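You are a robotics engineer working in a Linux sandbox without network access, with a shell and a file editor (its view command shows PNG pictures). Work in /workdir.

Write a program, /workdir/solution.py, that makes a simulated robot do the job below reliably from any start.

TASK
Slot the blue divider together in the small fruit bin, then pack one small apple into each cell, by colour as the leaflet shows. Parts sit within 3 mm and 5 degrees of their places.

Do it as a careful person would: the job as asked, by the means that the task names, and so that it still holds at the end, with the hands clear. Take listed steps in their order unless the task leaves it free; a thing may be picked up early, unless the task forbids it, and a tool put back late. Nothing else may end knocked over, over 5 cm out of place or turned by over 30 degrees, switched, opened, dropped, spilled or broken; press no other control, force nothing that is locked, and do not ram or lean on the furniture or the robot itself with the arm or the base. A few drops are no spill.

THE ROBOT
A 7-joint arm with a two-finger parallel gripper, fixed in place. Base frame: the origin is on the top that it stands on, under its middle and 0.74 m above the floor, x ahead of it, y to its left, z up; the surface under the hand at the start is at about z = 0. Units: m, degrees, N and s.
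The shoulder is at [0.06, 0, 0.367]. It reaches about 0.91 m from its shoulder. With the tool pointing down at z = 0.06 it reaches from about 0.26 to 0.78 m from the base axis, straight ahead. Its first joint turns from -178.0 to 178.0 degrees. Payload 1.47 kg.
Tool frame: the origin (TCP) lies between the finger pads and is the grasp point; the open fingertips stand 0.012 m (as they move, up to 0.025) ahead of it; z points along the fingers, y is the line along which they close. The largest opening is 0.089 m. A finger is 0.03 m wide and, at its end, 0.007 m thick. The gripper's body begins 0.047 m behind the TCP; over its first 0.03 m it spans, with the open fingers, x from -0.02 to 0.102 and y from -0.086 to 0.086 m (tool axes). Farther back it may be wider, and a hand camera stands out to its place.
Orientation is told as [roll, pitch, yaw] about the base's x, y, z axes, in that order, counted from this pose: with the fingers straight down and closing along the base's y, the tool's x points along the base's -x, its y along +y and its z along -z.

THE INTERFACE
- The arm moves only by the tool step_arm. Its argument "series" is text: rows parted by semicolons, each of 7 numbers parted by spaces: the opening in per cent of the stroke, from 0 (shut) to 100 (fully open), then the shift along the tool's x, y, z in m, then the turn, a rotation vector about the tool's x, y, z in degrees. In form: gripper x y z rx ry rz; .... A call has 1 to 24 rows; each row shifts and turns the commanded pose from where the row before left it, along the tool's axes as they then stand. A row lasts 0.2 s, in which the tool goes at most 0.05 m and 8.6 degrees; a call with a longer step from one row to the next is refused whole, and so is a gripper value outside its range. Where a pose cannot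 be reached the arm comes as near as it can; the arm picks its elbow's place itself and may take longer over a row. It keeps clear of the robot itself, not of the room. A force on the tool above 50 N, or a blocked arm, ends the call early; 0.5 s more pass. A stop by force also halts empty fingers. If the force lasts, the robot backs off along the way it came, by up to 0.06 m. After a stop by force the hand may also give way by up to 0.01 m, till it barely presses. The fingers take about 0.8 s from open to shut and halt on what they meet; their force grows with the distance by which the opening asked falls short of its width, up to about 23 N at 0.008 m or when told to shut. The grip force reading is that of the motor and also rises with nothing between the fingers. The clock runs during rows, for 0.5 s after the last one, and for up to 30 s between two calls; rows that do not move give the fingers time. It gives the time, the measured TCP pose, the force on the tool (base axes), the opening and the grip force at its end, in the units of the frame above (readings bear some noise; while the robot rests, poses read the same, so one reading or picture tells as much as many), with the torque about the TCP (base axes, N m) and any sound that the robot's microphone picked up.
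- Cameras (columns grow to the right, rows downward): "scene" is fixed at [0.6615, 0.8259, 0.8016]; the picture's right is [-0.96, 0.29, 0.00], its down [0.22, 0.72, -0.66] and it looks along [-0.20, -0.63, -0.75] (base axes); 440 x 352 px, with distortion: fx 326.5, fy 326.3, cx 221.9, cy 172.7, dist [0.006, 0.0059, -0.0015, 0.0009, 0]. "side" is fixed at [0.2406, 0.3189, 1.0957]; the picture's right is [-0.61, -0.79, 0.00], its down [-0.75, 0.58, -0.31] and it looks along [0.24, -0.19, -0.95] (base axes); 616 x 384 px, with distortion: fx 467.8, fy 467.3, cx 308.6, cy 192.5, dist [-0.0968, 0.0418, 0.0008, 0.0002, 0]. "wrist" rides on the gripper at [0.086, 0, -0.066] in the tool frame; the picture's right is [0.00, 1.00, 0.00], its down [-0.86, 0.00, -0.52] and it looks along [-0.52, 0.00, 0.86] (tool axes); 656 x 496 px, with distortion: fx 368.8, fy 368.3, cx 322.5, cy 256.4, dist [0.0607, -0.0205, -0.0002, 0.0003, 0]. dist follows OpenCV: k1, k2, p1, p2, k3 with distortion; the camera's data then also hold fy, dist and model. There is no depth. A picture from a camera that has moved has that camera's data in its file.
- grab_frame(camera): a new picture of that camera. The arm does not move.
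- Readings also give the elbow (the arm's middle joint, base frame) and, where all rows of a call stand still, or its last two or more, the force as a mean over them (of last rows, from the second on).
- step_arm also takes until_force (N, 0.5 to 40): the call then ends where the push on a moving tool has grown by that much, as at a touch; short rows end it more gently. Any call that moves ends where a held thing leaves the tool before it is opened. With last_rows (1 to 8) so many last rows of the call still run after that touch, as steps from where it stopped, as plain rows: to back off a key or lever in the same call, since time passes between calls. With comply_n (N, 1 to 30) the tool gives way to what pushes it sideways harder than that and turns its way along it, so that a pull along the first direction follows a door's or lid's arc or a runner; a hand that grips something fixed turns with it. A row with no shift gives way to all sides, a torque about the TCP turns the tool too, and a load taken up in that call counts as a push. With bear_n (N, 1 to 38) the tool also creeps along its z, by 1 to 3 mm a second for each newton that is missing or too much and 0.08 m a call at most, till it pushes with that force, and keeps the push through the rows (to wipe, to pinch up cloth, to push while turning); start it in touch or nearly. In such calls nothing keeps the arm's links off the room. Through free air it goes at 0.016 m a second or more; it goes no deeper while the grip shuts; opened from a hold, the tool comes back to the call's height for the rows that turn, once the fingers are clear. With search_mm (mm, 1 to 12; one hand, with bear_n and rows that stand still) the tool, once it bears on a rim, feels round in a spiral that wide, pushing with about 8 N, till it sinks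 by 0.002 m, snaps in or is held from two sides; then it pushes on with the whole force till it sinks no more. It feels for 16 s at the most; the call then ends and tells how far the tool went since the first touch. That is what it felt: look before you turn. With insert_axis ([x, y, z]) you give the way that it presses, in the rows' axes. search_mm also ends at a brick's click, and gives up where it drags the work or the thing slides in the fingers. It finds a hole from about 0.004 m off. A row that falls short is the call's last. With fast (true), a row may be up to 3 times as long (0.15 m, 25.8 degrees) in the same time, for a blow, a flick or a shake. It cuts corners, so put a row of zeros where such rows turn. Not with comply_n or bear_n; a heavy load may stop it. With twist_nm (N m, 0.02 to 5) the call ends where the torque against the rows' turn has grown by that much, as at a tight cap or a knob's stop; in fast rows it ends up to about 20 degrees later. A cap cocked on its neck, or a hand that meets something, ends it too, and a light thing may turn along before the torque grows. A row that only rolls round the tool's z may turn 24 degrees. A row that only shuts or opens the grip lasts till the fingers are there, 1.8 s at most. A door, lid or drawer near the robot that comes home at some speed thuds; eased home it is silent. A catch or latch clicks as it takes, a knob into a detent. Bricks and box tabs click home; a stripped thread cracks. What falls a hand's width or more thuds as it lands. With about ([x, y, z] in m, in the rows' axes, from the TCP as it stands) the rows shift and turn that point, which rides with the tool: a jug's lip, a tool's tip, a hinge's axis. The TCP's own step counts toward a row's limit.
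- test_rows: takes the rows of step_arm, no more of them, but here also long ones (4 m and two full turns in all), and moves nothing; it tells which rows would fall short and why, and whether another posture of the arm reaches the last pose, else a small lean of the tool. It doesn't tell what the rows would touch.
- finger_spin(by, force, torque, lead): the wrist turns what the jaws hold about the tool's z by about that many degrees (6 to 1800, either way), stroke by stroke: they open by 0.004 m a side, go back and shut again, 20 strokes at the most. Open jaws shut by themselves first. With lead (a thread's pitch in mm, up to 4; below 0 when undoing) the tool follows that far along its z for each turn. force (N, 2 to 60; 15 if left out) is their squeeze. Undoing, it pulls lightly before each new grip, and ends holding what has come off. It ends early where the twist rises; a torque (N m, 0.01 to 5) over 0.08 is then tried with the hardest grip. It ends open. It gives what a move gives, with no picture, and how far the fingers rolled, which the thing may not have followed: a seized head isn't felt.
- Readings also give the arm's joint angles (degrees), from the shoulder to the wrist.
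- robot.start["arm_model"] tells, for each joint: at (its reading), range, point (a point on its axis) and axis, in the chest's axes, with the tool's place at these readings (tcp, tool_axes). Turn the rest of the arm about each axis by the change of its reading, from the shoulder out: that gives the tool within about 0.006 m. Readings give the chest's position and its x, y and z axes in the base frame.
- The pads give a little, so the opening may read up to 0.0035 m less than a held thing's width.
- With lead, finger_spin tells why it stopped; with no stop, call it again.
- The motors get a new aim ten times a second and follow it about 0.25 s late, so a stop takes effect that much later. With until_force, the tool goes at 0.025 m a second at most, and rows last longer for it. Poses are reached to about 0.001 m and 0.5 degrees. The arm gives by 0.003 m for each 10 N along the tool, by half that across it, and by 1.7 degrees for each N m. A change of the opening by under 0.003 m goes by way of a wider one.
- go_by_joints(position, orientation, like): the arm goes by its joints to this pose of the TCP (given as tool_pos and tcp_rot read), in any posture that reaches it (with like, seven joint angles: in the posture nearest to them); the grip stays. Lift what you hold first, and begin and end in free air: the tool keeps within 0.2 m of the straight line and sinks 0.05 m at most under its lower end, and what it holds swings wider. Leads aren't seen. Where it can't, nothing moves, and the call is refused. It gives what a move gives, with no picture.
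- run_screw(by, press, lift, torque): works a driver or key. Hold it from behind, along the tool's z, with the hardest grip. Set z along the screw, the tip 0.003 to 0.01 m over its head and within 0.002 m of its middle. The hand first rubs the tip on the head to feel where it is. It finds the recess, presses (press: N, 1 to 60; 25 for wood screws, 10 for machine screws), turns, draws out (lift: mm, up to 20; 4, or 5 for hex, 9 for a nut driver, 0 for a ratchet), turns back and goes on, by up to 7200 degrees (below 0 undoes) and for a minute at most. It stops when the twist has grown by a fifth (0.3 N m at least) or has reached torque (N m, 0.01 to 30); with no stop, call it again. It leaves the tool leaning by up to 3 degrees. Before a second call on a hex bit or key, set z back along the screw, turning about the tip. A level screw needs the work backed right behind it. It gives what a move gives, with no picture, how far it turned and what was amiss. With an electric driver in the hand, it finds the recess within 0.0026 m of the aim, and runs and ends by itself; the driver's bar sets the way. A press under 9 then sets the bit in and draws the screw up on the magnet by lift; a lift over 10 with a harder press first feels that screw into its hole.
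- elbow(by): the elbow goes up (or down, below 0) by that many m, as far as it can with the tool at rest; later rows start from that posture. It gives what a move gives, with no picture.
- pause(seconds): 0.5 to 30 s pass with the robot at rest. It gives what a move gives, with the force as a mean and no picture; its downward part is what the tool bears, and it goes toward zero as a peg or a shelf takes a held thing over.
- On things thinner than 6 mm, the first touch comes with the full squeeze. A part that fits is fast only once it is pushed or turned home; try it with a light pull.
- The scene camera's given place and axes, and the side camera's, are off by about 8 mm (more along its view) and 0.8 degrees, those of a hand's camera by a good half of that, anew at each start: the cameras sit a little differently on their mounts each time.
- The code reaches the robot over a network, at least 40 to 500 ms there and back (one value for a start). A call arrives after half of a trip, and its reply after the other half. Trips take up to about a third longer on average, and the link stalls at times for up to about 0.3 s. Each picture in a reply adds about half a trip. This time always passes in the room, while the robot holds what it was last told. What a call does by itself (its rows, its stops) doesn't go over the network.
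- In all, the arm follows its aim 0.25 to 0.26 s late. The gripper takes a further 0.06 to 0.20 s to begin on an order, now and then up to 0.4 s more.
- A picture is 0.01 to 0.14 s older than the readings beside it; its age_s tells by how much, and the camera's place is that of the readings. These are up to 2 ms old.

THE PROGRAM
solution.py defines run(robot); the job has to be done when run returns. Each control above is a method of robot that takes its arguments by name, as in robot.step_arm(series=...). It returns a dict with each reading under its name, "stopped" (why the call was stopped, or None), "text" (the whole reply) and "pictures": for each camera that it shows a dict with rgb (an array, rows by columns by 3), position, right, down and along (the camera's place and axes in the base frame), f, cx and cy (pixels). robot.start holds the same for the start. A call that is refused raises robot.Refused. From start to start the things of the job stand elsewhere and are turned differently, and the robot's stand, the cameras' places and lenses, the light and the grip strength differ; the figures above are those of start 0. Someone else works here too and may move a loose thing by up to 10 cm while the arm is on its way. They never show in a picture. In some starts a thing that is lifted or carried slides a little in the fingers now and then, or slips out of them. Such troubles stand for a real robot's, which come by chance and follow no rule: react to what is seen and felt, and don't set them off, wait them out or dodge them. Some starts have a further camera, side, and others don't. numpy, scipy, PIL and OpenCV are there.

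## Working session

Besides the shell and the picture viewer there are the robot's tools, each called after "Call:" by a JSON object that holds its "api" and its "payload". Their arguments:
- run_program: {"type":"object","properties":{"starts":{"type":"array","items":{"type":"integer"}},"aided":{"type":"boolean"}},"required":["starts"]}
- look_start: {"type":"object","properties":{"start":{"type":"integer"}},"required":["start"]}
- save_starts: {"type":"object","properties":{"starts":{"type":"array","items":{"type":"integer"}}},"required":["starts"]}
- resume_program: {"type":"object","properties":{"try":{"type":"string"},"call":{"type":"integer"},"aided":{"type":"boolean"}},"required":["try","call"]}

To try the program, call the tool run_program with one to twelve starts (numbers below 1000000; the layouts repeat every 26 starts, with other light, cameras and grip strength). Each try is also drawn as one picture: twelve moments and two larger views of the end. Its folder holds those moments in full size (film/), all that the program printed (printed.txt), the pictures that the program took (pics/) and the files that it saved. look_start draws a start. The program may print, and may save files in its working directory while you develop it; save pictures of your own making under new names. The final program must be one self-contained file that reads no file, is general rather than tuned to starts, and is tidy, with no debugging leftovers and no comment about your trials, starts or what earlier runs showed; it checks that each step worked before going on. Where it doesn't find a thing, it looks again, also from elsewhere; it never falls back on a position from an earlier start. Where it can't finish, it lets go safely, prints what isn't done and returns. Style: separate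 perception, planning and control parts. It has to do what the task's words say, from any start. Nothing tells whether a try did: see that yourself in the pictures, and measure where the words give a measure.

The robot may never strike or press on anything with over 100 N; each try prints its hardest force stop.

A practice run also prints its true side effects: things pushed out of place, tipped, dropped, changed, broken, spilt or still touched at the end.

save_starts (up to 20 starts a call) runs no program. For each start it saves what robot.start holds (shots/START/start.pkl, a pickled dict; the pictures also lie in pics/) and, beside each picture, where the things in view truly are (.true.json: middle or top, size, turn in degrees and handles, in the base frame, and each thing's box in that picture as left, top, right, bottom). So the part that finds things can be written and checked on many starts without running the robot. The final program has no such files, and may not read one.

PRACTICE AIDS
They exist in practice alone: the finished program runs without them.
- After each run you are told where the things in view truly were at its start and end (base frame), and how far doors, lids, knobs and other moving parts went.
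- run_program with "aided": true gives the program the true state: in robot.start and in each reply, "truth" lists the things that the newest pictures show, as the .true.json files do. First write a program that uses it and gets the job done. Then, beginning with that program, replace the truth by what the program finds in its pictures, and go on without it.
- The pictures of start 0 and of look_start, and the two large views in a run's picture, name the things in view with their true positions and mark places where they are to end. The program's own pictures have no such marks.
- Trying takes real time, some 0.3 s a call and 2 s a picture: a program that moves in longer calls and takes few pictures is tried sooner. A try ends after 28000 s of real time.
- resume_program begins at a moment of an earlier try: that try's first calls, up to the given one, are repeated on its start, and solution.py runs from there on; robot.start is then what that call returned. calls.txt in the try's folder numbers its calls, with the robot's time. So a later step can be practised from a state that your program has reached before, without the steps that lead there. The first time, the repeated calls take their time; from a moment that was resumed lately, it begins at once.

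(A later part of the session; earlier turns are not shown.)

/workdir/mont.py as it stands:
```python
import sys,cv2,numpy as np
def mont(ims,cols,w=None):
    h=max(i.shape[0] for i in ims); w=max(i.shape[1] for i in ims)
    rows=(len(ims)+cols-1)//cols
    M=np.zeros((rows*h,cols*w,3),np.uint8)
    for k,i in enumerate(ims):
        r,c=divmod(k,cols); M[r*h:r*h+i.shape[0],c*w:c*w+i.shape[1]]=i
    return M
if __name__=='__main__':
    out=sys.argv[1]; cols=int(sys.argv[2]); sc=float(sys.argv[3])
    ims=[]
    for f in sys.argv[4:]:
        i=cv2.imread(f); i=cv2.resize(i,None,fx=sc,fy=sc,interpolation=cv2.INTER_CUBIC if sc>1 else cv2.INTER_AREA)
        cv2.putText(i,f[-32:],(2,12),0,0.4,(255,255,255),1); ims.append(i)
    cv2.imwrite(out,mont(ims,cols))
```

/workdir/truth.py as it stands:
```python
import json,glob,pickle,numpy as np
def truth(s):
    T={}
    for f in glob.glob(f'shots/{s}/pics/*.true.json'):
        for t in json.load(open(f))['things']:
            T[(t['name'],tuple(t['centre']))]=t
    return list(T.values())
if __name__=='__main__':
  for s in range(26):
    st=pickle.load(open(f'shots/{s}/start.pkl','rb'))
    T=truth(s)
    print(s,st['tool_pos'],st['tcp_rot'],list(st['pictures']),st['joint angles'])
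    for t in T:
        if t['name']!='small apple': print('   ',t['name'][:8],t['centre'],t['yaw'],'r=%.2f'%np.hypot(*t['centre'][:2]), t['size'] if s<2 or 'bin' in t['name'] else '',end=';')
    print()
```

View /workdir/pics/m.png

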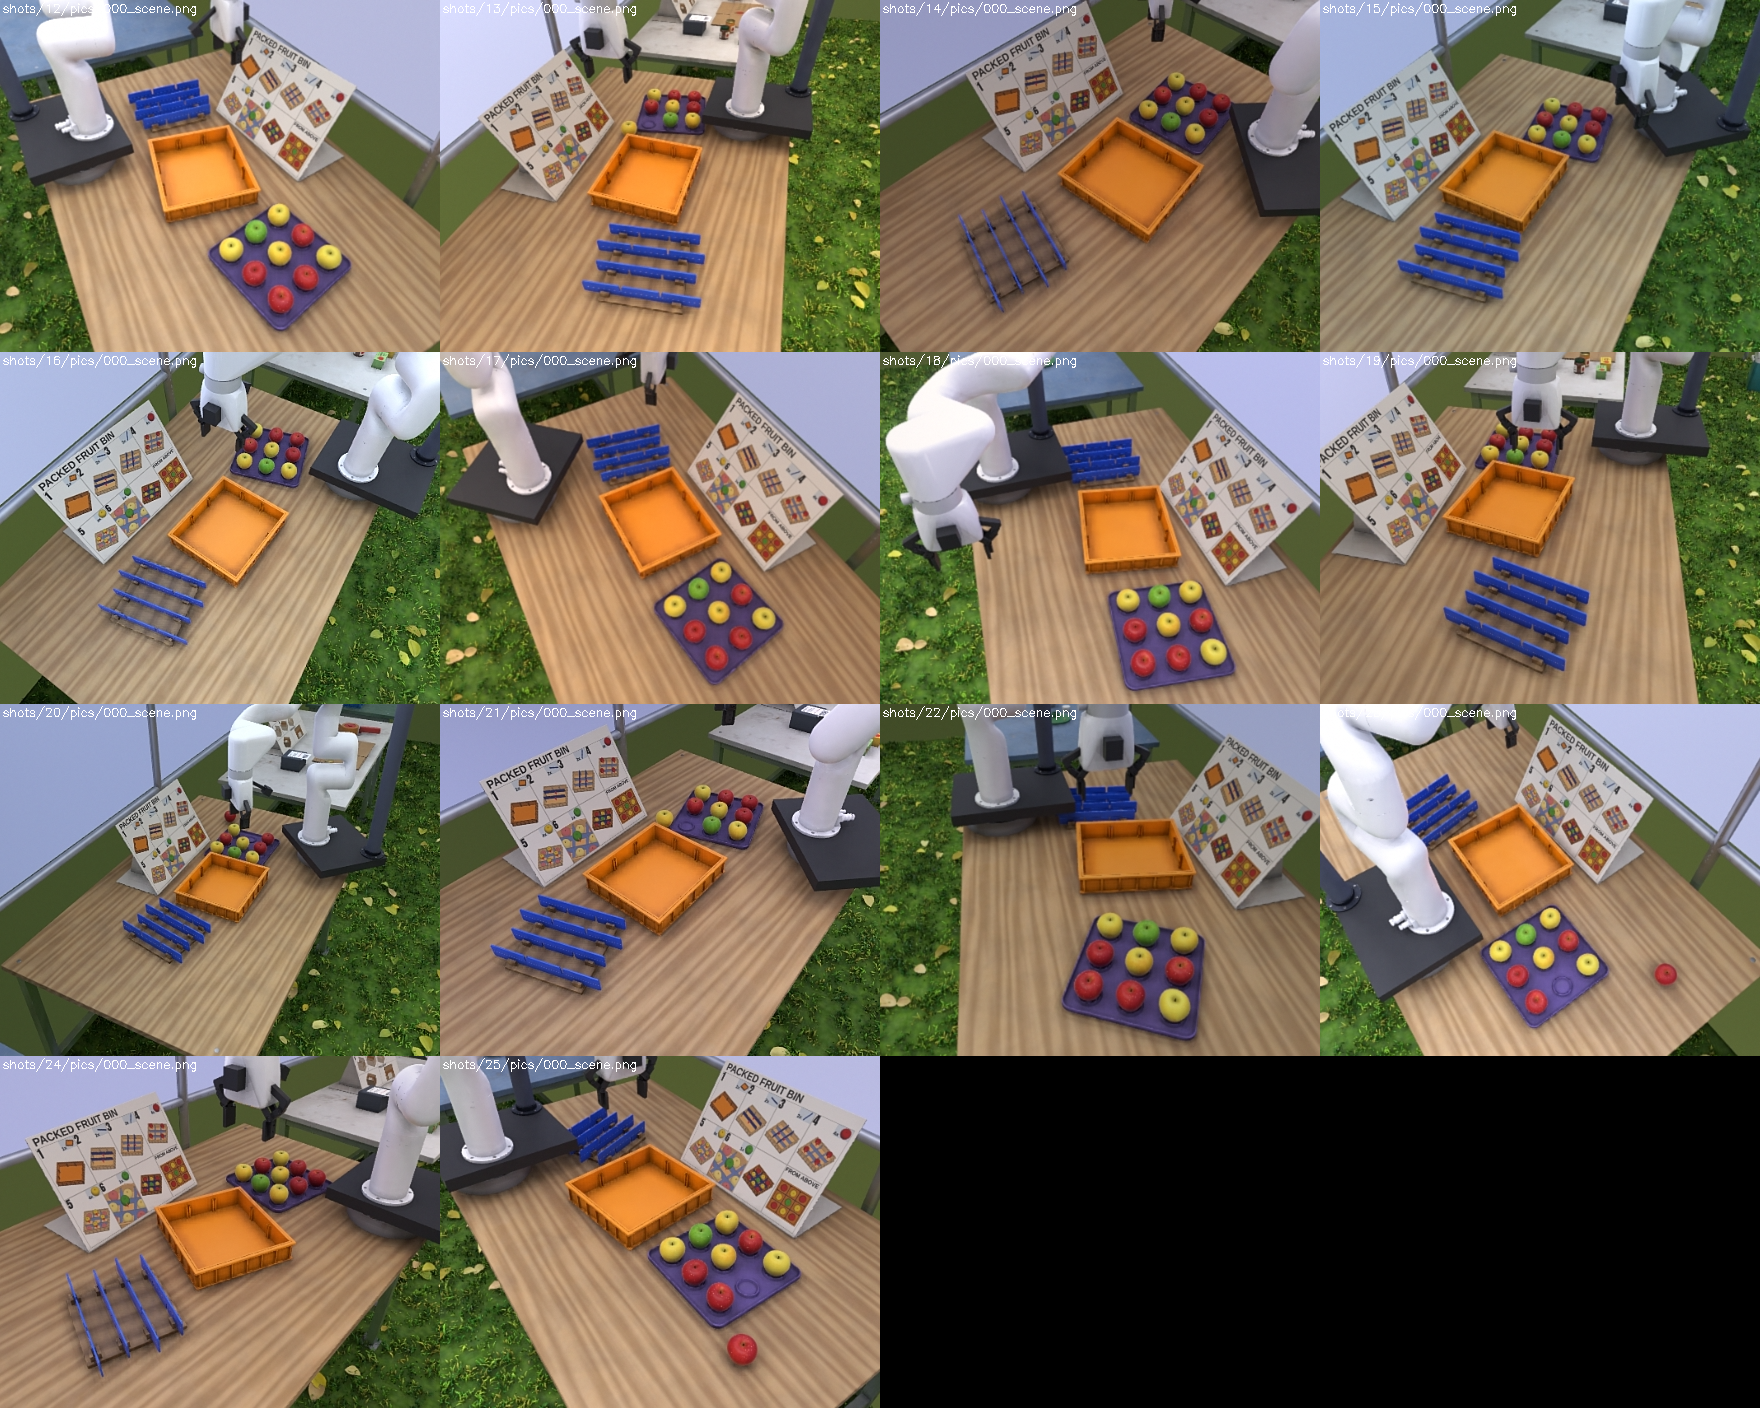

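Call:
{"api": "look_start", "payload": {"start": 2}}

```text
time: 0.0
tool_pos: [0.4617, -0.0328, 0.2699]
tcp_rot: [0.0, 0.0, 0.0]
ft_force: [-0.1, 0.3, 0.5]
torque: [-0.01, 0.0, 0.0]
gripper_width: 0.089
grip_force: 0.1
joint angles: [79.2, -41.7, -74.5, 133.0, -43.9, 67.7, -150.4]
elbow: [0.0762, -0.1912, 0.5942]
chest position: [-0.0001, -0.0, 0.367]
chest axes: [[1.0, 0.0004, 0.0], [-0.0004, 1.0, 0.0], [0.0, 0.0, 1.0]]
pictures: runs/003_start2/pics/000_scene.png, runs/003_start2/pics/000_wrist.png, runs/003_start2/pics/000_side.png
```

```bash
cd /workdir; python3 - <<'E'
from truth import *
for s in [2,6,23]:
    for t in truth(s):
        if t['name'] in('strip rack','small apple'): print(s,{k:v for k,v in t.items() if k!='box'})
E
mkdir -p dev; cat > dev/lib0.py <<'E'
import numpy as np, cv2, pickle, os, time
from scipy.spatial.transform import Rotation as Rot
R0=np.diag([-1.,1,-1])
def Rof(rpy): return Rot.from_euler('xyz',rpy,degrees=True).as_matrix()@R0
def rpy(R): return Rot.from_matrix(R@R0).as_euler('xyz',degrees=True)
def Rz(a): return Rot.from_euler('z',a,degrees=True).as_matrix()
def wrap(a): return (a+180)%360-180
class Arm:
    def __init__(s,robot):
        s.r=robot; s.last=robot.start; s.grip=100; s.sync(); s.log=[]
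    def sync(s):
        s.p=np.array(s.last['tool_pos']); s.R=Rof(s.last['tcp_rot'])
    def rows(s,poses,grip=None,**kw):
        if grip is not None: s.grip=grip
        for i in range(0,len(poses),24):
            out=[];p,R=s.p,s.R
            for q,Q in poses[i:i+24]:
                d=R.T@(q-p); w=Rot.from_matrix(R.T@Q).as_rotvec(degrees=True)
                out.append('%.2f %.5f %.5f %.5f %.4f %.4f %.4f'%(s.grip,*d,*w)); p,R=q,Q
            s.last=s.r.step_arm(series=';'.join(out),**kw); s.p,s.R=p,R
            if s.last['stopped']: print('STOP',s.last['stopped']); s.sync(); break
        return s.last
    def line(s,p,R=None,step=0.04,grip=None,hold=0,**kw):
        p=np.array(p,float); R=s.R if R is None else R
        w=Rot.from_matrix(s.R.T@R).as_rotvec()
        n=int(max(1,np.ceil(np.linalg.norm(p-s.p)/step),np.ceil(np.degrees(np.linalg.norm(w))/8)))
        return s.rows([(s.p+(p-s.p)*k/n,s.R@Rot.from_rotvec(w*k/n).as_matrix()) for k in range(1,n+1)]+[(p,R)]*hold,grip,**kw)
    def joints(s,p,R):
        az=np.degrees(np.arctan2(p[1],p[0]-0.06)); j7=wrap(180+az-rpy(R)[2])
        s.last=s.r.go_by_joints(position=[float(x) for x in p],orientation=[float(x) for x in rpy(R)],like=[float(az),0,0,125,0,55,float(j7)]); s.sync(); return s.last
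    def show(s,tag=''):
        l=s.last; print(tag,'t',l['time'],l['tool_pos'],l['tcp_rot'],'cmd',s.p.round(4),'F',l['ft_force'],'T',l['torque'],'w',l['gripper_width'],l['grip_force'],l['joint angles'],l['stopped'],list(l.get('pictures',{})))
    def snap(s,cam='wrist'):
        r=s.r.grab_frame(camera=cam); s.log.append(r); return r
    def save(s): pickle.dump(s.log,open('log.pkl','wb'))
def things(r,name): return [t for t in r['truth'] if t['name']==name]
def look_pose(target,yaw,dist,tilt=0):
    R=Rz(yaw)@Rot.from_euler('y',tilt,degrees=True).as_matrix()@R0
    cam=np.array(target)-dist*(R@np.array([-0.52,0,0.86]))
    return cam-R@np.array([0.086,0,-0.066]),R
E
cat > dev/e1.py <<'E'
def run(robot):
    print(os.getcwd(),os.listdir('.'),os.path.exists('/workdir/truth.py'))
    a=Arm(robot); print(type(robot.start['truth']),[ (t['name'],t['centre']) for t in robot.start['truth']])
    b=things(robot.start,'small fruit bin')[0]; c=np.array(b['centre'])
    a.line(a.p+[0,0,0.02]); a.show(); print(a.last['text'])
    for yaw,dist,tilt,off in [(95,0.36,31,0),(95,0.36,10,0),(185,0.3,10,0)]:
        p,R=look_pose(c,yaw,dist,tilt); a.joints(p,R); a.show(); r=a.snap()
    print(r['text'], r.keys())
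    for t,yaw,tilt in [(c+Rz(95)@[0.135,0.038,0],95,-10),(c+Rz(95)@[0.135,0.038,0],95,25),(c+Rz(95)@[0.043,0.12,0],185,-10)]:
        p,R=look_pose(t,yaw,0.2,tilt); print(p); a.joints(p,R); a.show(); a.snap()
    a.line(a.p+[0,0,0.1])
    s=np.array([0.353,0.152,0.03])
    for yaw,dist,tilt in [(121,0.3,0),(121,0.24,-20),(211,0.28,15)]:
        p,R=look_pose(s,yaw,dist,tilt); print(p); a.joints(p,R); a.show(); a.snap()
    a.line(a.p+[0,0,0.1],grip=0,hold=5); a.show(); a.snap(); a.snap('scene'); a.snap('side')
    a.save()
E
cat dev/lib0.py dev/e1.py > solution.py
```

```text
2 {'name': 'small apple', 'centre': [0.223, -0.392, 0.03], 'size': [0.052, 0.056, 0.052], 'yaw': 84.0, 'tilt': 0, 'foot_top_z': [0.004, 0.056]}
2 {'name': 'small apple', 'centre': [0.216, -0.472, 0.029], 'size': [0.053, 0.054, 0.049], 'yaw': 151.0, 'tilt': 0, 'foot_top_z': [0.004, 0.053]}
2 {'name': 'small apple', 'centre': [0.208, -0.55, 0.029], 'size': [0.053, 0.054, 0.049], 'yaw': -142.0, 'tilt': 0, 'foot_top_z': [0.004, 0.053]}
2 {'name': 'small apple', 'centre': [0.303, -0.399, 0.029], 'size': [0.051, 0.055, 0.05], 'yaw': -75.0, 'tilt': 0, 'foot_top_z': [0.004, 0.054]}
2 {'name': 'small apple', 'centre': [0.295, -0.479, 0.03], 'size': [0.052, 0.056, 0.052], 'yaw': -8.0, 'tilt': 0, 'foot_top_z': [0.004, 0.056]}
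2 {'name': 'small apple', 'centre': [0.286, -0.559, 0.029], 'size': [0.053, 0.054, 0.049], 'yaw': 59.0, 'tilt': 0, 'foot_top_z': [0.004, 0.053]}
2 {'name': 'small apple', 'centre': [0.529, -0.433, 0.026], 'size': [0.052, 0.056, 0.052], 'yaw': -27.0, 'tilt': 0, 'foot_top_z': [0.0, 0.052]}
2 {'name': 'small apple', 'centre': [0.375, -0.488, 0.029], 'size': [0.053, 0.054, 0.049], 'yaw': -167.0, 'tilt': 0, 'foot_top_z': [0.004, 0.053]}
2 {'name': 'small apple', 'centre': [0.366, -0.567, 0.03], 'size': [0.052, 0.056, 0.052], 'yaw': -100.0, 'tilt': 0, 'foot_top_z': [0.004, 0.056]}
2 {'name': 'strip rack', 'centre': [0.353, 0.152, 0.012], 'size': [0.2, 0.19, 0.024], 'yaw': -59.0, 'tilt': 0, 'foot_top_z': [0.0, 0.024]}
6 {'name': 'small apple', 'centre': [0.235, -0.385, 0.03], 'size': [0.052, 0.056, 0.052], 'yaw': 90.0, 'tilt': 0, 'foot_top_z': [0.004, 0.056]}
6 {'name': 'small apple', 'centre': [0.236, -0.466, 0.029], 'size': [0.053, 0.054, 0.049], 'yaw': 157.0, 'tilt': 0, 'foot_top_z': [0.004, 0.053]}
6 {'name': 'small apple', 'centre': [0.236, -0.545, 0.029], 'size': [0.053, 0.054, 0.049], 'yaw': -136.0, 'tilt': 0, 'foot_top_z': [0.004, 0.053]}
6 {'name': 'small apple', 'centre': [0.315, -0.384, 0.029], 'size': [0.051, 0.055, 0.05], 'yaw': -69.0, 'tilt': 0, 'foot_top_z': [0.004, 0.054]}
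6 {'name': 'small apple', 'centre': [0.315, -0.465, 0.03], 'size': [0.052, 0.056, 0.052], 'yaw': -2.0, 'tilt': 0, 'foot_top_z': [0.004, 0.056]}
6 {'name': 'small apple', 'centre': [0.18, -0.643, 0.025], 'size': [0.053, 0.054, 0.049], 'yaw': -119.0, 'tilt': 0, 'foot_top_z': [0.0, 0.049]}
6 {'name': 'small apple', 'centre': [0.395, -0.385, 0.03], 'size': [0.052, 0.056, 0.052], 'yaw': 132.0, 'tilt': 0, 'foot_top_z': [0.004, 0.056]}
6 {'name': 'small apple', 'centre': [0.396, -0.465, 0.029], 'size': [0.053, 0.054, 0.049], 'yaw': -161.0, 'tilt': 0, 'foot_top_z': [0.004, 0.053]}
6 {'name': 'small apple', 'centre': [0.396, -0.544, 0.03], 'size': [0.052, 0.056, 0.052], 'yaw': -94.0, 'tilt': 0, 'foot_top_z': [0.004, 0.056]}
23 {'name': 'small apple', 'centre': [0.16, -0.169, 0.03], 'size': [0.052, 0.056, 0.052], 'yaw': 90.0, 'tilt': 0, 'foot_top_z': [0.004, 0.056]}
23 {'name': 'small apple', 'centre': [0.162, -0.25, 0.029], 'size': [0.053, 0.054, 0.049], 'yaw': 157.0, 'tilt': 0, 'foot_top_z': [0.004, 0.053]}
23 {'name': 'small apple', 'centre': [0.163, -0.329, 0.029], 'size': [0.053, 0.054, 0.049], 'yaw': -136.0, 'tilt': 0, 'foot_top_z': [0.004, 0.053]}
23 {'name': 'small apple', 'centre': [0.24, -0.168, 0.029], 'size': [0.051, 0.055, 0.05], 'yaw': -69.0, 'tilt': 0, 'foot_top_z': [0.004, 0.054]}
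23 {'name': 'small apple', 'centre': [0.24, -0.248, 0.03], 'size': [0.052, 0.056, 0.052], 'yaw': -2.0, 'tilt': 0, 'foot_top_z': [0.004, 0.056]}
23 {'name': 'small apple', 'centre': [0.464, -0.459, 0.025], 'size': [0.053, 0.054, 0.049], 'yaw': -29.0, 'tilt': 0, 'foot_top_z': [0.0, 0.049]}
23 {'name': 'small apple', 'centre': [0.32, -0.168, 0.03], 'size': [0.052, 0.056, 0.052], 'yaw': 132.0, 'tilt': 0, 'foot_top_z': [0.004, 0.056]}
23 {'name': 'small apple', 'centre': [0.322, -0.248, 0.029], 'size': [0.053, 0.054, 0.049], 'yaw': -161.0, 'tilt': 0, 'foot_top_z': [0.004, 0.053]}
23 {'name': 'small apple', 'centre': [0.322, -0.327, 0.03], 'size': [0.052, 0.056, 0.052], 'yaw': -94.0, 'tilt': 0, 'foot_top_z': [0.004, 0.056]}
23 {'name': 'strip rack', 'centre': [0.242, 0.366, 0.012], 'size': [0.2, 0.19, 0.024], 'yaw': -79.0, 'tilt': 0, 'foot_top_z': [0.0, 0.024]}
```

Call:
{"api": "run_program", "payload": {"starts": [2], "aided": true}}

```text
start 2: the program ran to its end; ended at 33 s after 24 calls; force stops 0; side effects: none; picture: runs/004_start2/film.png
truly, at the start (base frame, m): small fruit bin middle [0.325, -0.169, 0.028], turned 95.0 degrees; long divider strip middle [0.312, 0.222, 0.03], turned 31.0 degrees; short divider strip middle [0.339, 0.175, 0.03], turned 31.0 degrees; long divider strip middle [0.367, 0.129, 0.03], turned 31.0 degrees; short divider strip middle [0.394, 0.082, 0.03], turned 31.0 degrees; small apple middle [0.223, -0.392, 0.03], turned 84.0 degrees; small apple middle [0.216, -0.472, 0.029], turned 151.0 degrees; small apple middle [0.208, -0.55, 0.029], turned -142.0 degrees; small apple middle [0.303, -0.399, 0.029], turned -75.0 degrees; small apple middle [0.295, -0.479, 0.03], turned -8.0 degrees; small apple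 middle [0.286, -0.559, 0.029], turned 59.0 degrees; small apple middle [0.529, -0.433, 0.026], turned -27.0 degrees; small apple middle [0.375, -0.488, 0.029], turned -167.0 degrees; small apple middle [0.366, -0.567, 0.03], turned -100.0 degrees; packing leaflet middle [0.61, -0.123, 0.133], turned -90.0 degrees; strip rack middle [0.353, 0.152, 0.012], turned -59.0 degrees
truly, at the end (base frame, m): small fruit bin middle [0.325, -0.169, 0.028], turned 95.0 degrees; long divider strip middle [0.312, 0.222, 0.03], turned 31.0 degrees; short divider strip middle [0.339, 0.175, 0.03], turned 31.0 degrees; long divider strip middle [0.367, 0.129, 0.03], turned 31.0 degrees; short divider strip middle [0.394, 0.082, 0.03], turned 31.0 degrees; small apple middle [0.223, -0.392, 0.03], turned 84.0 degrees; small apple middle [0.216, -0.472, 0.029], turned 151.0 degrees; small apple middle [0.208, -0.55, 0.029], turned -142.0 degrees; small apple middle [0.303, -0.399, 0.029], turned -75.0 degrees; small apple middle [0.295, -0.479, 0.03], turned -8.0 degrees; small apple middle [0.286, -0.559, 0.029], turned 59.0 degrees; small apple middle [0.529, -0.433, 0.026], turned -27.0 degrees; small apple middle [0.375, -0.488, 0.029], turned -167.0 degrees; small apple middle [0.366, -0.567, 0.03], turned -100.0 degrees; strip rack middle [0.353, 0.152, 0.012], turned -59.0 degrees; packing leaflet middle [0.61, -0.123, 0.133], turned -90.0 degrees
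 [-0.6, 0.4, 0.0]
torque: [0.03, -0.04, -0.04]
gripper_width: 0.089
grip_force: 0.0
joint angles: [77.9, -42.0, -71.3, 131.5, -42.2, 70.6, -150.9]
elbow: [0.0687, -0.1899, 0.5964]
joints allow a turn about the tool's z of: [350.0, -40.0]
chest position: [-0.0001, -0.0, 0.367]
chest axes: [[1.0, 0.0, 0.0], [0.0, 1.0, 0.0], [0.0, 0.0, 1.0]]
 t 6.5 [0.3216, -0.1306, 0.289] [0.2, 30.9, 95.3] cmd [ 0.3216 -0.1306  0.289 ] F [0.3, 0.2, 0.8] T [0.0, -0.01, -0.02] w 0.089 0.1 [-10.5, -41.4, 3.6, 163.4, -34.1, 55.8, 96.2] None []
 t 8.4 [0.3299, -0.2265, 0.2853] [0.0, 9.9, 95.1] cmd [ 0.3299 -0.2265  0.2853] F [0.6, 0.2, 0.1] T [0.0, -0.02, 0.0] w 0.089 0.0 [-31.4, -25.1, -4.7, 150.1, -12.6, 49.1, 56.9] None []
 t 11.7 [0.3607, -0.1659, 0.2293] [0.3, 10.0, -174.8] cmd [ 0.3607 -0.1659  0.2293] F [0.9, 0.0, 0.8] T [0.04, 0.07, 0.0] w 0.089 0.1 [-49.9, -22.4, 19.8, 157.5, 21.9, 37.3, -52.8] None []
taken dict_keys(['stopped', 'text', 'taken', 'truth', 'pictures'])
[ 0.2785278  -0.07382138  0.12926395]
 t 14.5 [0.2788, -0.0736, 0.1288] [0.0, -10.0, 95.0] cmd [ 0.2788 -0.0736  0.1288] F [0.1, 0.0, -0.3] T [0.02, -0.01, -0.04] w 0.089 0.1 [-56.4, -19.3, 39.4, 170.8, 39.1, 35.0, 31.5] None []
[ 0.27289603 -0.00945003  0.13167575]
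 t 17.6 [0.2729, -0.0095, 0.1315] [-0.2, 25.0, 95.0] cmd [ 0.2729 -0.0095  0.1315] F [0.3, -0.7, -0.2] T [-0.01, -0.02, 0.0] w 0.089 0.1 [-2.0, -21.0, 19.1, 176.6, -34.3, 32.8, 131.2] None []
[ 0.23770469 -0.1334731   0.12926395]
 t 21.6 [0.2376, -0.1338, 0.1292] [0.1, -10.0, -175.0] cmd [ 0.2376 -0.1338  0.1292] F [0.0, -0.6, -1.1] T [-0.03, 0.01, 0.02] w 0.089 0.1 [-1.3, -19.2, -37.9, 170.5, -31.7, 36.8, -14.3] None []
[0.38905267 0.09199829 0.222     ]
 t 25.8 [0.3889, 0.0924, 0.222] [0.0, 0.0, 121.0] cmd [0.3889 0.0924 0.222 ] F [0.0, -0.2, -0.7] T [-0.04, -0.02, 0.01] w 0.089 0.1 [8.2, -15.4, 7.6, 151.7, 2.9, 43.6, 72.4] None []
[0.39651026 0.07958676 0.14866246]
 t 27.5 [0.3962, 0.0798, 0.1485] [0.0, -20.0, 121.0] cmd [0.3962 0.0798 0.1485] F [-0.3, 0.0, -0.2] T [-0.03, -0.02, 0.0] w 0.089 0.0 [-4.1, 3.5, 9.1, 146.3, 26.2, 42.5, 42.6] None []
[0.36356682 0.15834919 0.21426945]
 t 30.0 [0.3638, 0.1583, 0.2145] [0.0, 15.2, -148.8] cmd [0.3638 0.1583 0.2145] F [0.1, 0.0, 1.1] T [0.04, 0.0, -0.01] w 0.089 0.1 [-1.9, -26.1, 34.9, 163.7, 33.7, 26.5, -28.0] None []
 t 32.6 [0.3634, 0.1594, 0.3148] [0.1, 15.1, -148.8] cmd [0.3638 0.1583 0.3145] F [0.3, 0.5, -0.4] T [0.02, 0.0, 0.04] w 0.0 23.0 [-2.7, -40.8, 28.1, 154.5, 26.8, 50.1, -24.5] None []
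```

```bash
cd /workdir; ls runs/004_start2 runs/004_start2/pics; head -c 600 runs/004_start2/printed.txt; echo; head -5 runs/004_start2/calls.txt | cut -c1-250; python3 mont.py pics/m.png 3 1 $(ls runs/004_start2/pics/*wrist.png | tail -10 | head -9)
```

```text
runs/004_start2:
calls.txt
film
film.png
log.pkl
pics
printed.txt
solution.py

runs/004_start2/pics:
000_scene.json
000_scene.png
000_side.json
000_side.png
000_wrist.json
000_wrist.png
004_wrist.json
004_wrist.png
006_wrist.json
006_wrist.png
009_wrist.json
009_wrist.png
011_wrist.json
011_wrist.png
014_wrist.json
014_wrist.png
016_wrist.json
016_wrist.png
020_wrist.json
020_wrist.png
022_wrist.json
022_wrist.png
025_wrist.json
025_wrist.png
027_wrist.json
027_wrist.png
028_scene.json
028_scene.png
029_side.json
029_side.png
/workdir/runs/004_start2 ['.link', 'solution.py', 'printed.txt', 'pics'] True
<class 'list'> [('small fruit bin', [0.325, -0.169, 0.028]), ('long divider strip', [0.312, 0.222, 0.03]), ('short divider strip', [0.339, 0.175, 0.03]), ('long divider strip', [0.367, 0.129, 0.03]), ('short divider strip', [0.394, 0.082, 0.03]), ('small apple', [0.223, -0.392, 0.03]), ('small apple', [0.216, -0.472, 0.029]), ('small apple', [0.208, -0.55, 0.029]), ('small apple', [0.303, -0.399, 0.029]), ('small apple', [0.295, -0.479, 0.03]), ('small apple', [0.286, -0.559, 0.029]), ('small apple', [0.529, -0.433, 
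1 0.8 s step_arm
2 6.5 s go_by_joints
3 6.7 s grab_frame
4 8.4 s go_by_joints
5 8.6 s grab_frame
```

View /workdir/pics/m.png

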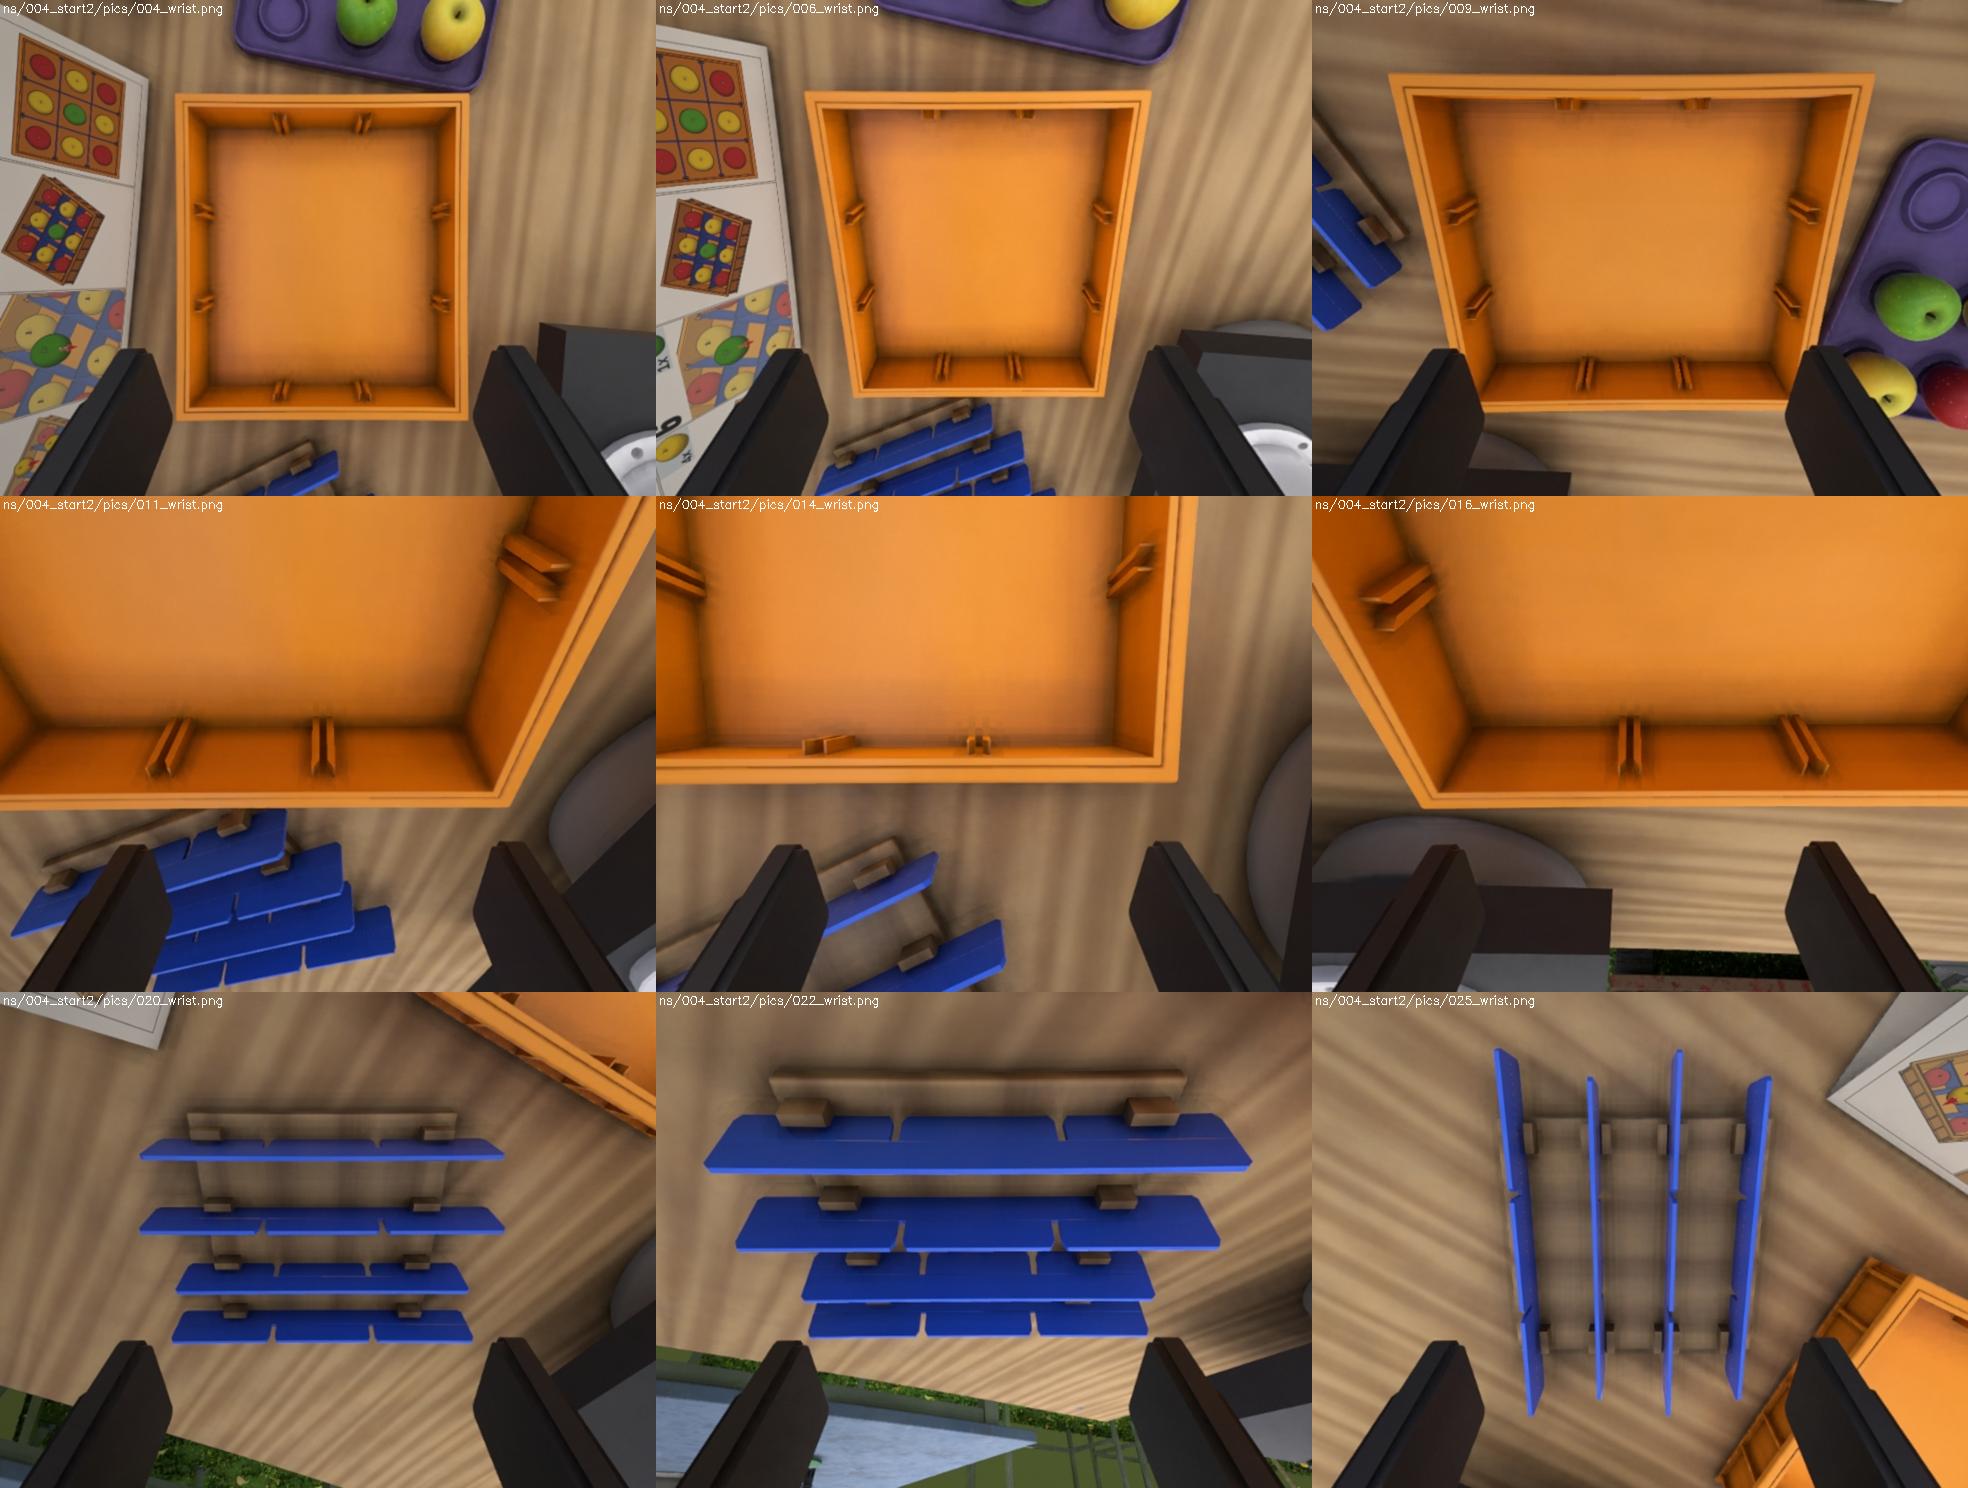

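View /workdir/runs/003_start2/pics/000_side.png

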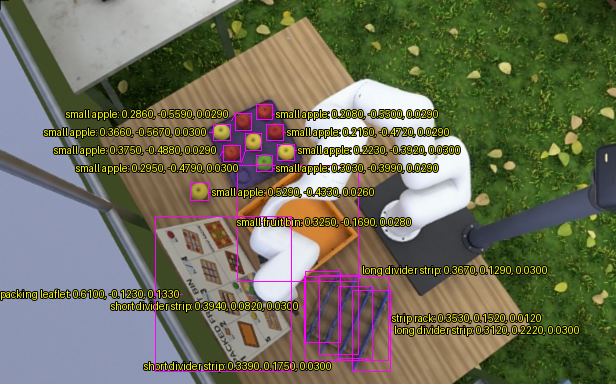

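```bash
cd /workdir; python3 - <<'E'
import cv2
from mont import mont
P='runs/004_start2/pics/'
def crop(f,x0,y0,x1,y1,s): return cv2.resize(cv2.imread(P+f)[y0:y1,x0:x1],None,fx=s,fy=s,interpolation=cv2.INTER_CUBIC)
cv2.imwrite('pics/m.png',mont([crop('011_wrist.png',280,210,380,320,6),crop('014_wrist.png',280,200,380,310,6),crop('014_wrist.png',440,30,540,140,6),crop('022_wrist.png',40,60,280,350,2.4),crop('025_wrist.png',170,40,370,260,3),crop('027_wrist.png',200,250,450,496,2.4)],3))
E
```

```text
(no output)
```

View /workdir/pics/m.png

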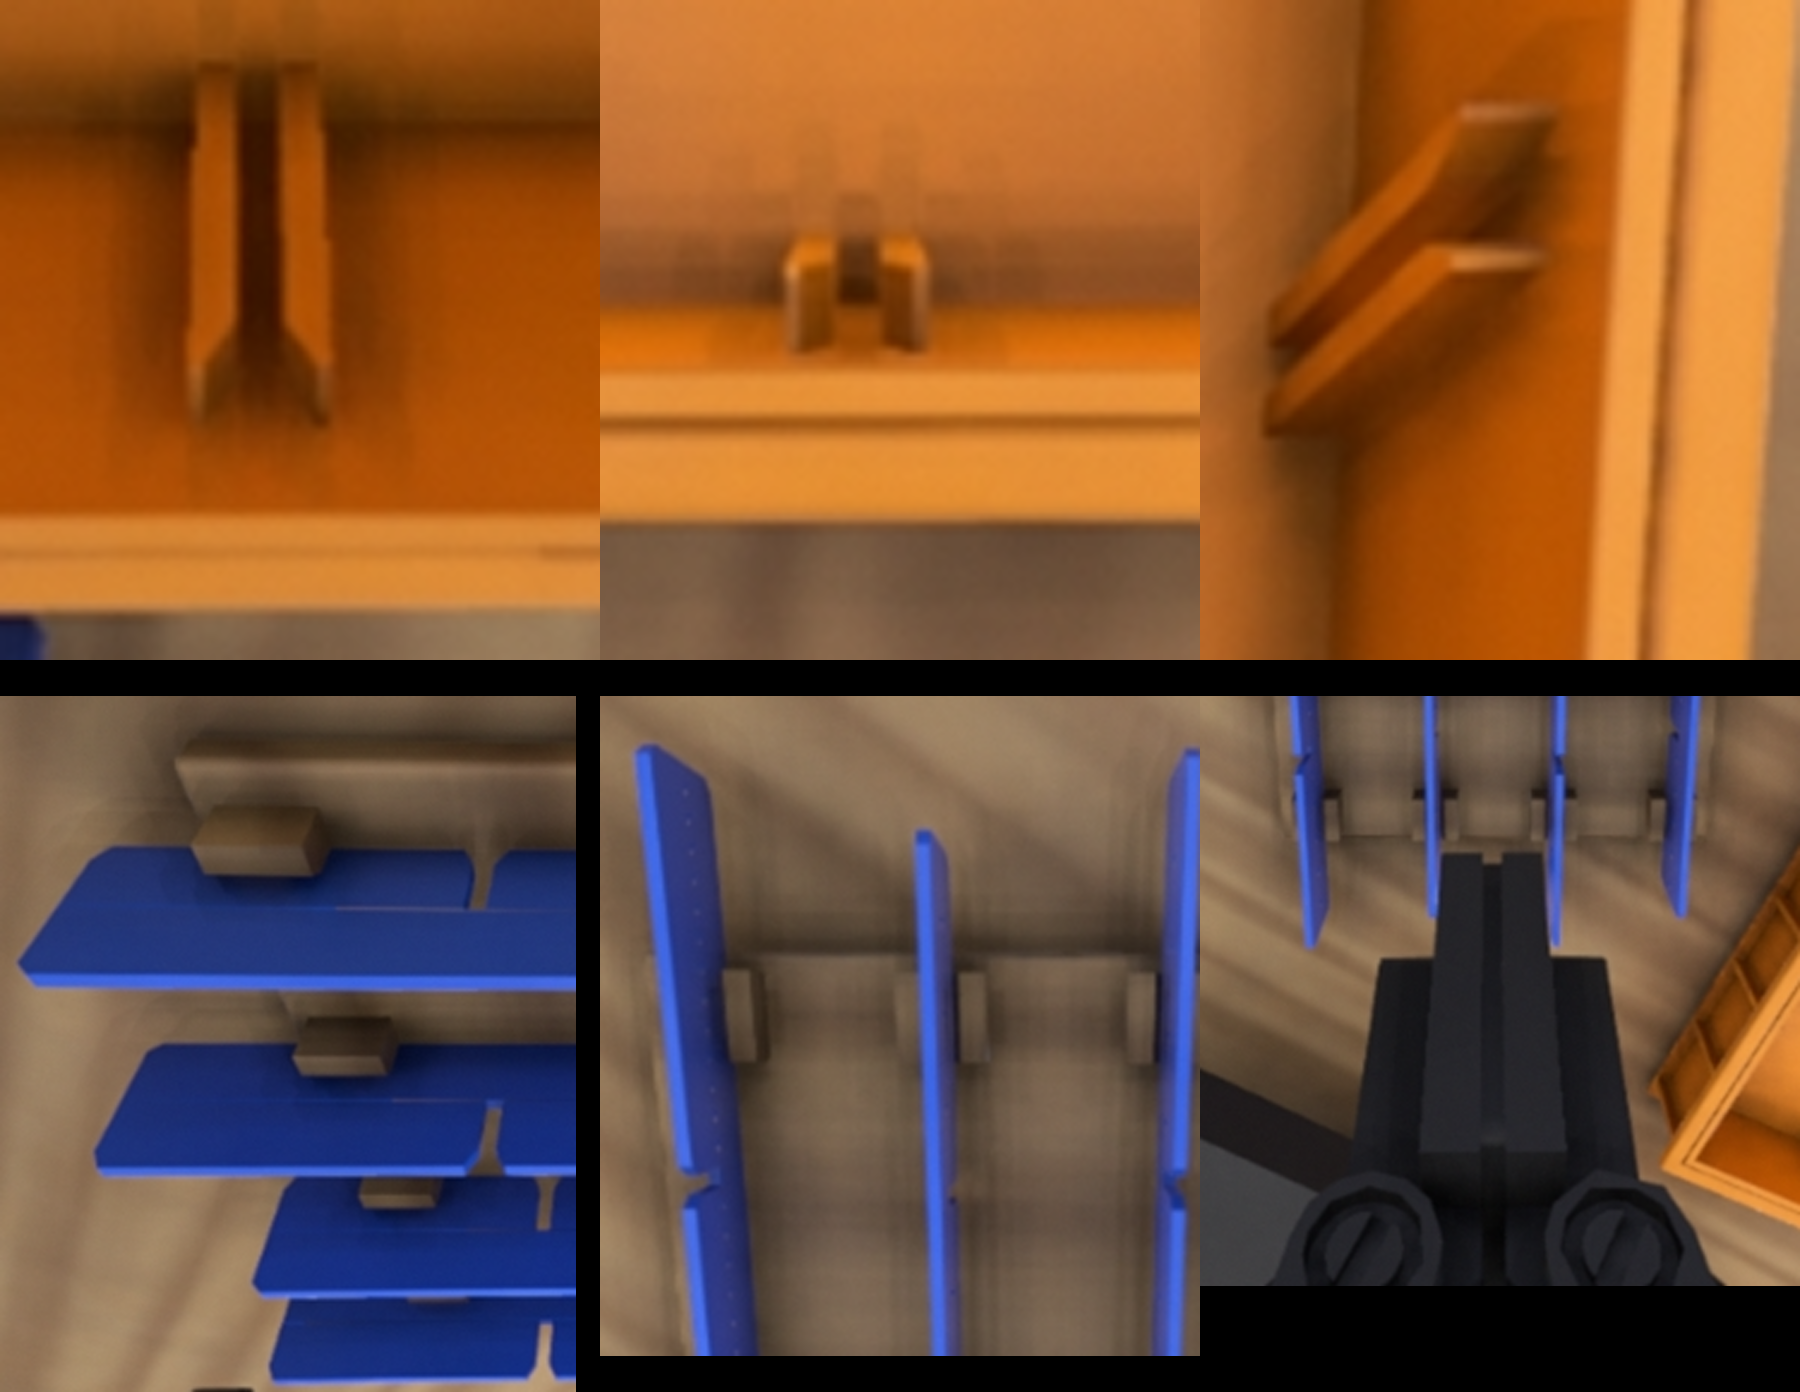

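```bash
cd /workdir; cat > dev/kin.py <<'E'
import numpy as np,pickle
from scipy.spatial.transform import Rotation as Rot
def fk(m,q):
    P=np.array(m['point'])+[0,0,.367];A=np.array(m['axis']);p=np.array(m['tcp'])+[0,0,.367];R=np.array(m['tool_axes']).T
    P=P.copy();A=A/np.linalg.norm(A,axis=1)[:,None]
    for i in range(7):
        Q=Rot.from_rotvec(A[i]*np.radians(q[i]-m['at'][i])).as_matrix()
        P[i+1:]=(P[i+1:]-P[i])@Q.T+P[i];A[i+1:]=A[i+1:]@Q.T;p=Q@(p-P[i])+P[i];R=Q@R
    return p,R,P,A
E
python3 - <<'E'
import sys;sys.path.insert(0,'dev')
from kin import *;from truth import truth
np.set_printoptions(precision=4,suppress=True)
m=pickle.load(open('shots/0/start.pkl','rb'))['arm_model']
p,R,P,A=fk(m,np.zeros(7));print(p,R,P,A,sep='\n')
for j4 in [-3,10,20,23,30,170,181]: print(j4,np.linalg.norm(fk(m,[0,0,0,j4,0,0,0])[2][4]-[.06,0,.367]))
S=np.array([.06,0,.367])
def reach(p,z,L=0.247):
    f=p-L*z-S; a=f@z; b=np.linalg.norm(f-a*z)-0.076
    return np.hypot(a,b)
for s in range(26):
    out=[]
    for t in sorted([t for t in truth(s) if 'divider' in t['name']],key=lambda t:-np.hypot(*t['centre'][:2])):
        c=np.array(t['centre']);y=np.radians(t['yaw']);u=np.array([np.cos(y),np.sin(y),0]);n=np.array([-u[1],u[0],0])
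        if n@(c-S)<0:n=-n
        if u@(c-S)<0:u=-u
        res=[]
        for side in (0,1):
          for lean in range(0,60):
            ok=False
            for sl in (range(0,41,2) if side else [0]):
                z=np.sin(np.radians(sl))*u+np.cos(np.radians(sl))*(np.sin(np.radians(lean))*n-np.cos(np.radians(lean))*np.array([0,0,1.]))
                if reach(np.array([c[0],c[1],0.05])-0.008*z,z)<0.643: ok=True;break
            if ok:break
          res.append(lean)
        out.append('d%.2f u%.2f %d/%d(%d)'%(n@(c-S),u@(c-S),res[0],res[1],sl))
    if res and not out[0].endswith('0/0(0)'):print(s,' | '.join(out))
E
```

```text
[-0.041   0.      1.2494]
[[-1.  0. -0.]
 [-0. -1. -0.]
 [-0. -0.  1.]]
[[ 0.06    0.      0.367 ]
 [ 0.06    0.      0.367 ]
 [ 0.06    0.0001  0.6601]
 [ 0.1125  0.      0.66  ]
 [ 0.035   0.0001  1.0026]
 [ 0.035   0.0001  1.0026]
 [-0.041   0.      1.0996]]
[[ 0.      0.      1.    ]
 [ 0.0001  1.      0.    ]
 [ 0.      0.      1.    ]
 [ 0.0001  1.      0.    ]
 [-0.     -0.      1.    ]
 [-0.      1.      0.    ]
 [-0.     -0.      1.    ]]
-3 0.6325044696651867
10 0.6448164692881565
20 0.6486901694967986
23 0.6488965185429285
30 0.6476606172388446
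170 0.19079188598233848
181 0.13399390876210227
0 d0.82 u0.04 30/30(0) | d0.77 u0.04 13/13(0) | d0.71 u0.04 0/0(0) | d0.66 u0.04 0/0(0)
1 d0.64 u0.53 59/20(38) | d0.58 u0.53 30/0(36) | d0.53 u0.53 14/0(14) | d0.48 u0.53 1/0(2)
4 d0.74 u0.15 10/8(10) | d0.68 u0.15 0/0(0) | d0.63 u0.15 0/0(0) | d0.58 u0.15 0/0(0)
8 d0.59 u0.48 14/0(18) | d0.53 u0.48 0/0(0) | d0.48 u0.48 0/0(0) | d0.43 u0.48 0/0(0)
14 d0.78 u0.10 20/19(2) | d0.73 u0.10 5/4(10) | d0.68 u0.10 0/0(0) | d0.62 u0.10 0/0(0)
15 d0.76 u0.36 52/37(22) | d0.71 u0.36 24/12(34) | d0.66 u0.36 9/0(20) | d0.60 u0.36 0/0(0)
16 d0.69 u0.43 35/16(38) | d0.64 u0.43 17/0(30) | d0.59 u0.43 3/0(4) | d0.53 u0.43 0/0(0)
19 d0.80 u0.02 24/24(0) | d0.75 u0.02 8/8(0) | d0.70 u0.03 0/0(0) | d0.64 u0.03 0/0(0)
20 d0.77 u0.16 19/17(10) | d0.72 u0.16 5/2(14) | d0.66 u0.16 0/0(0) | d0.61 u0.16 0/0(0)
21 d0.61 u0.50 24/0(32) | d0.55 u0.50 9/0(10) | d0.50 u0.50 0/0(0) | d0.44 u0.50 0/0(0)
24 d0.79 u0.02 19/19(0) | d0.73 u0.02 5/5(0) | d0.68 u0.02 0/0(0) | d0.63 u0.02 0/0(0)
```

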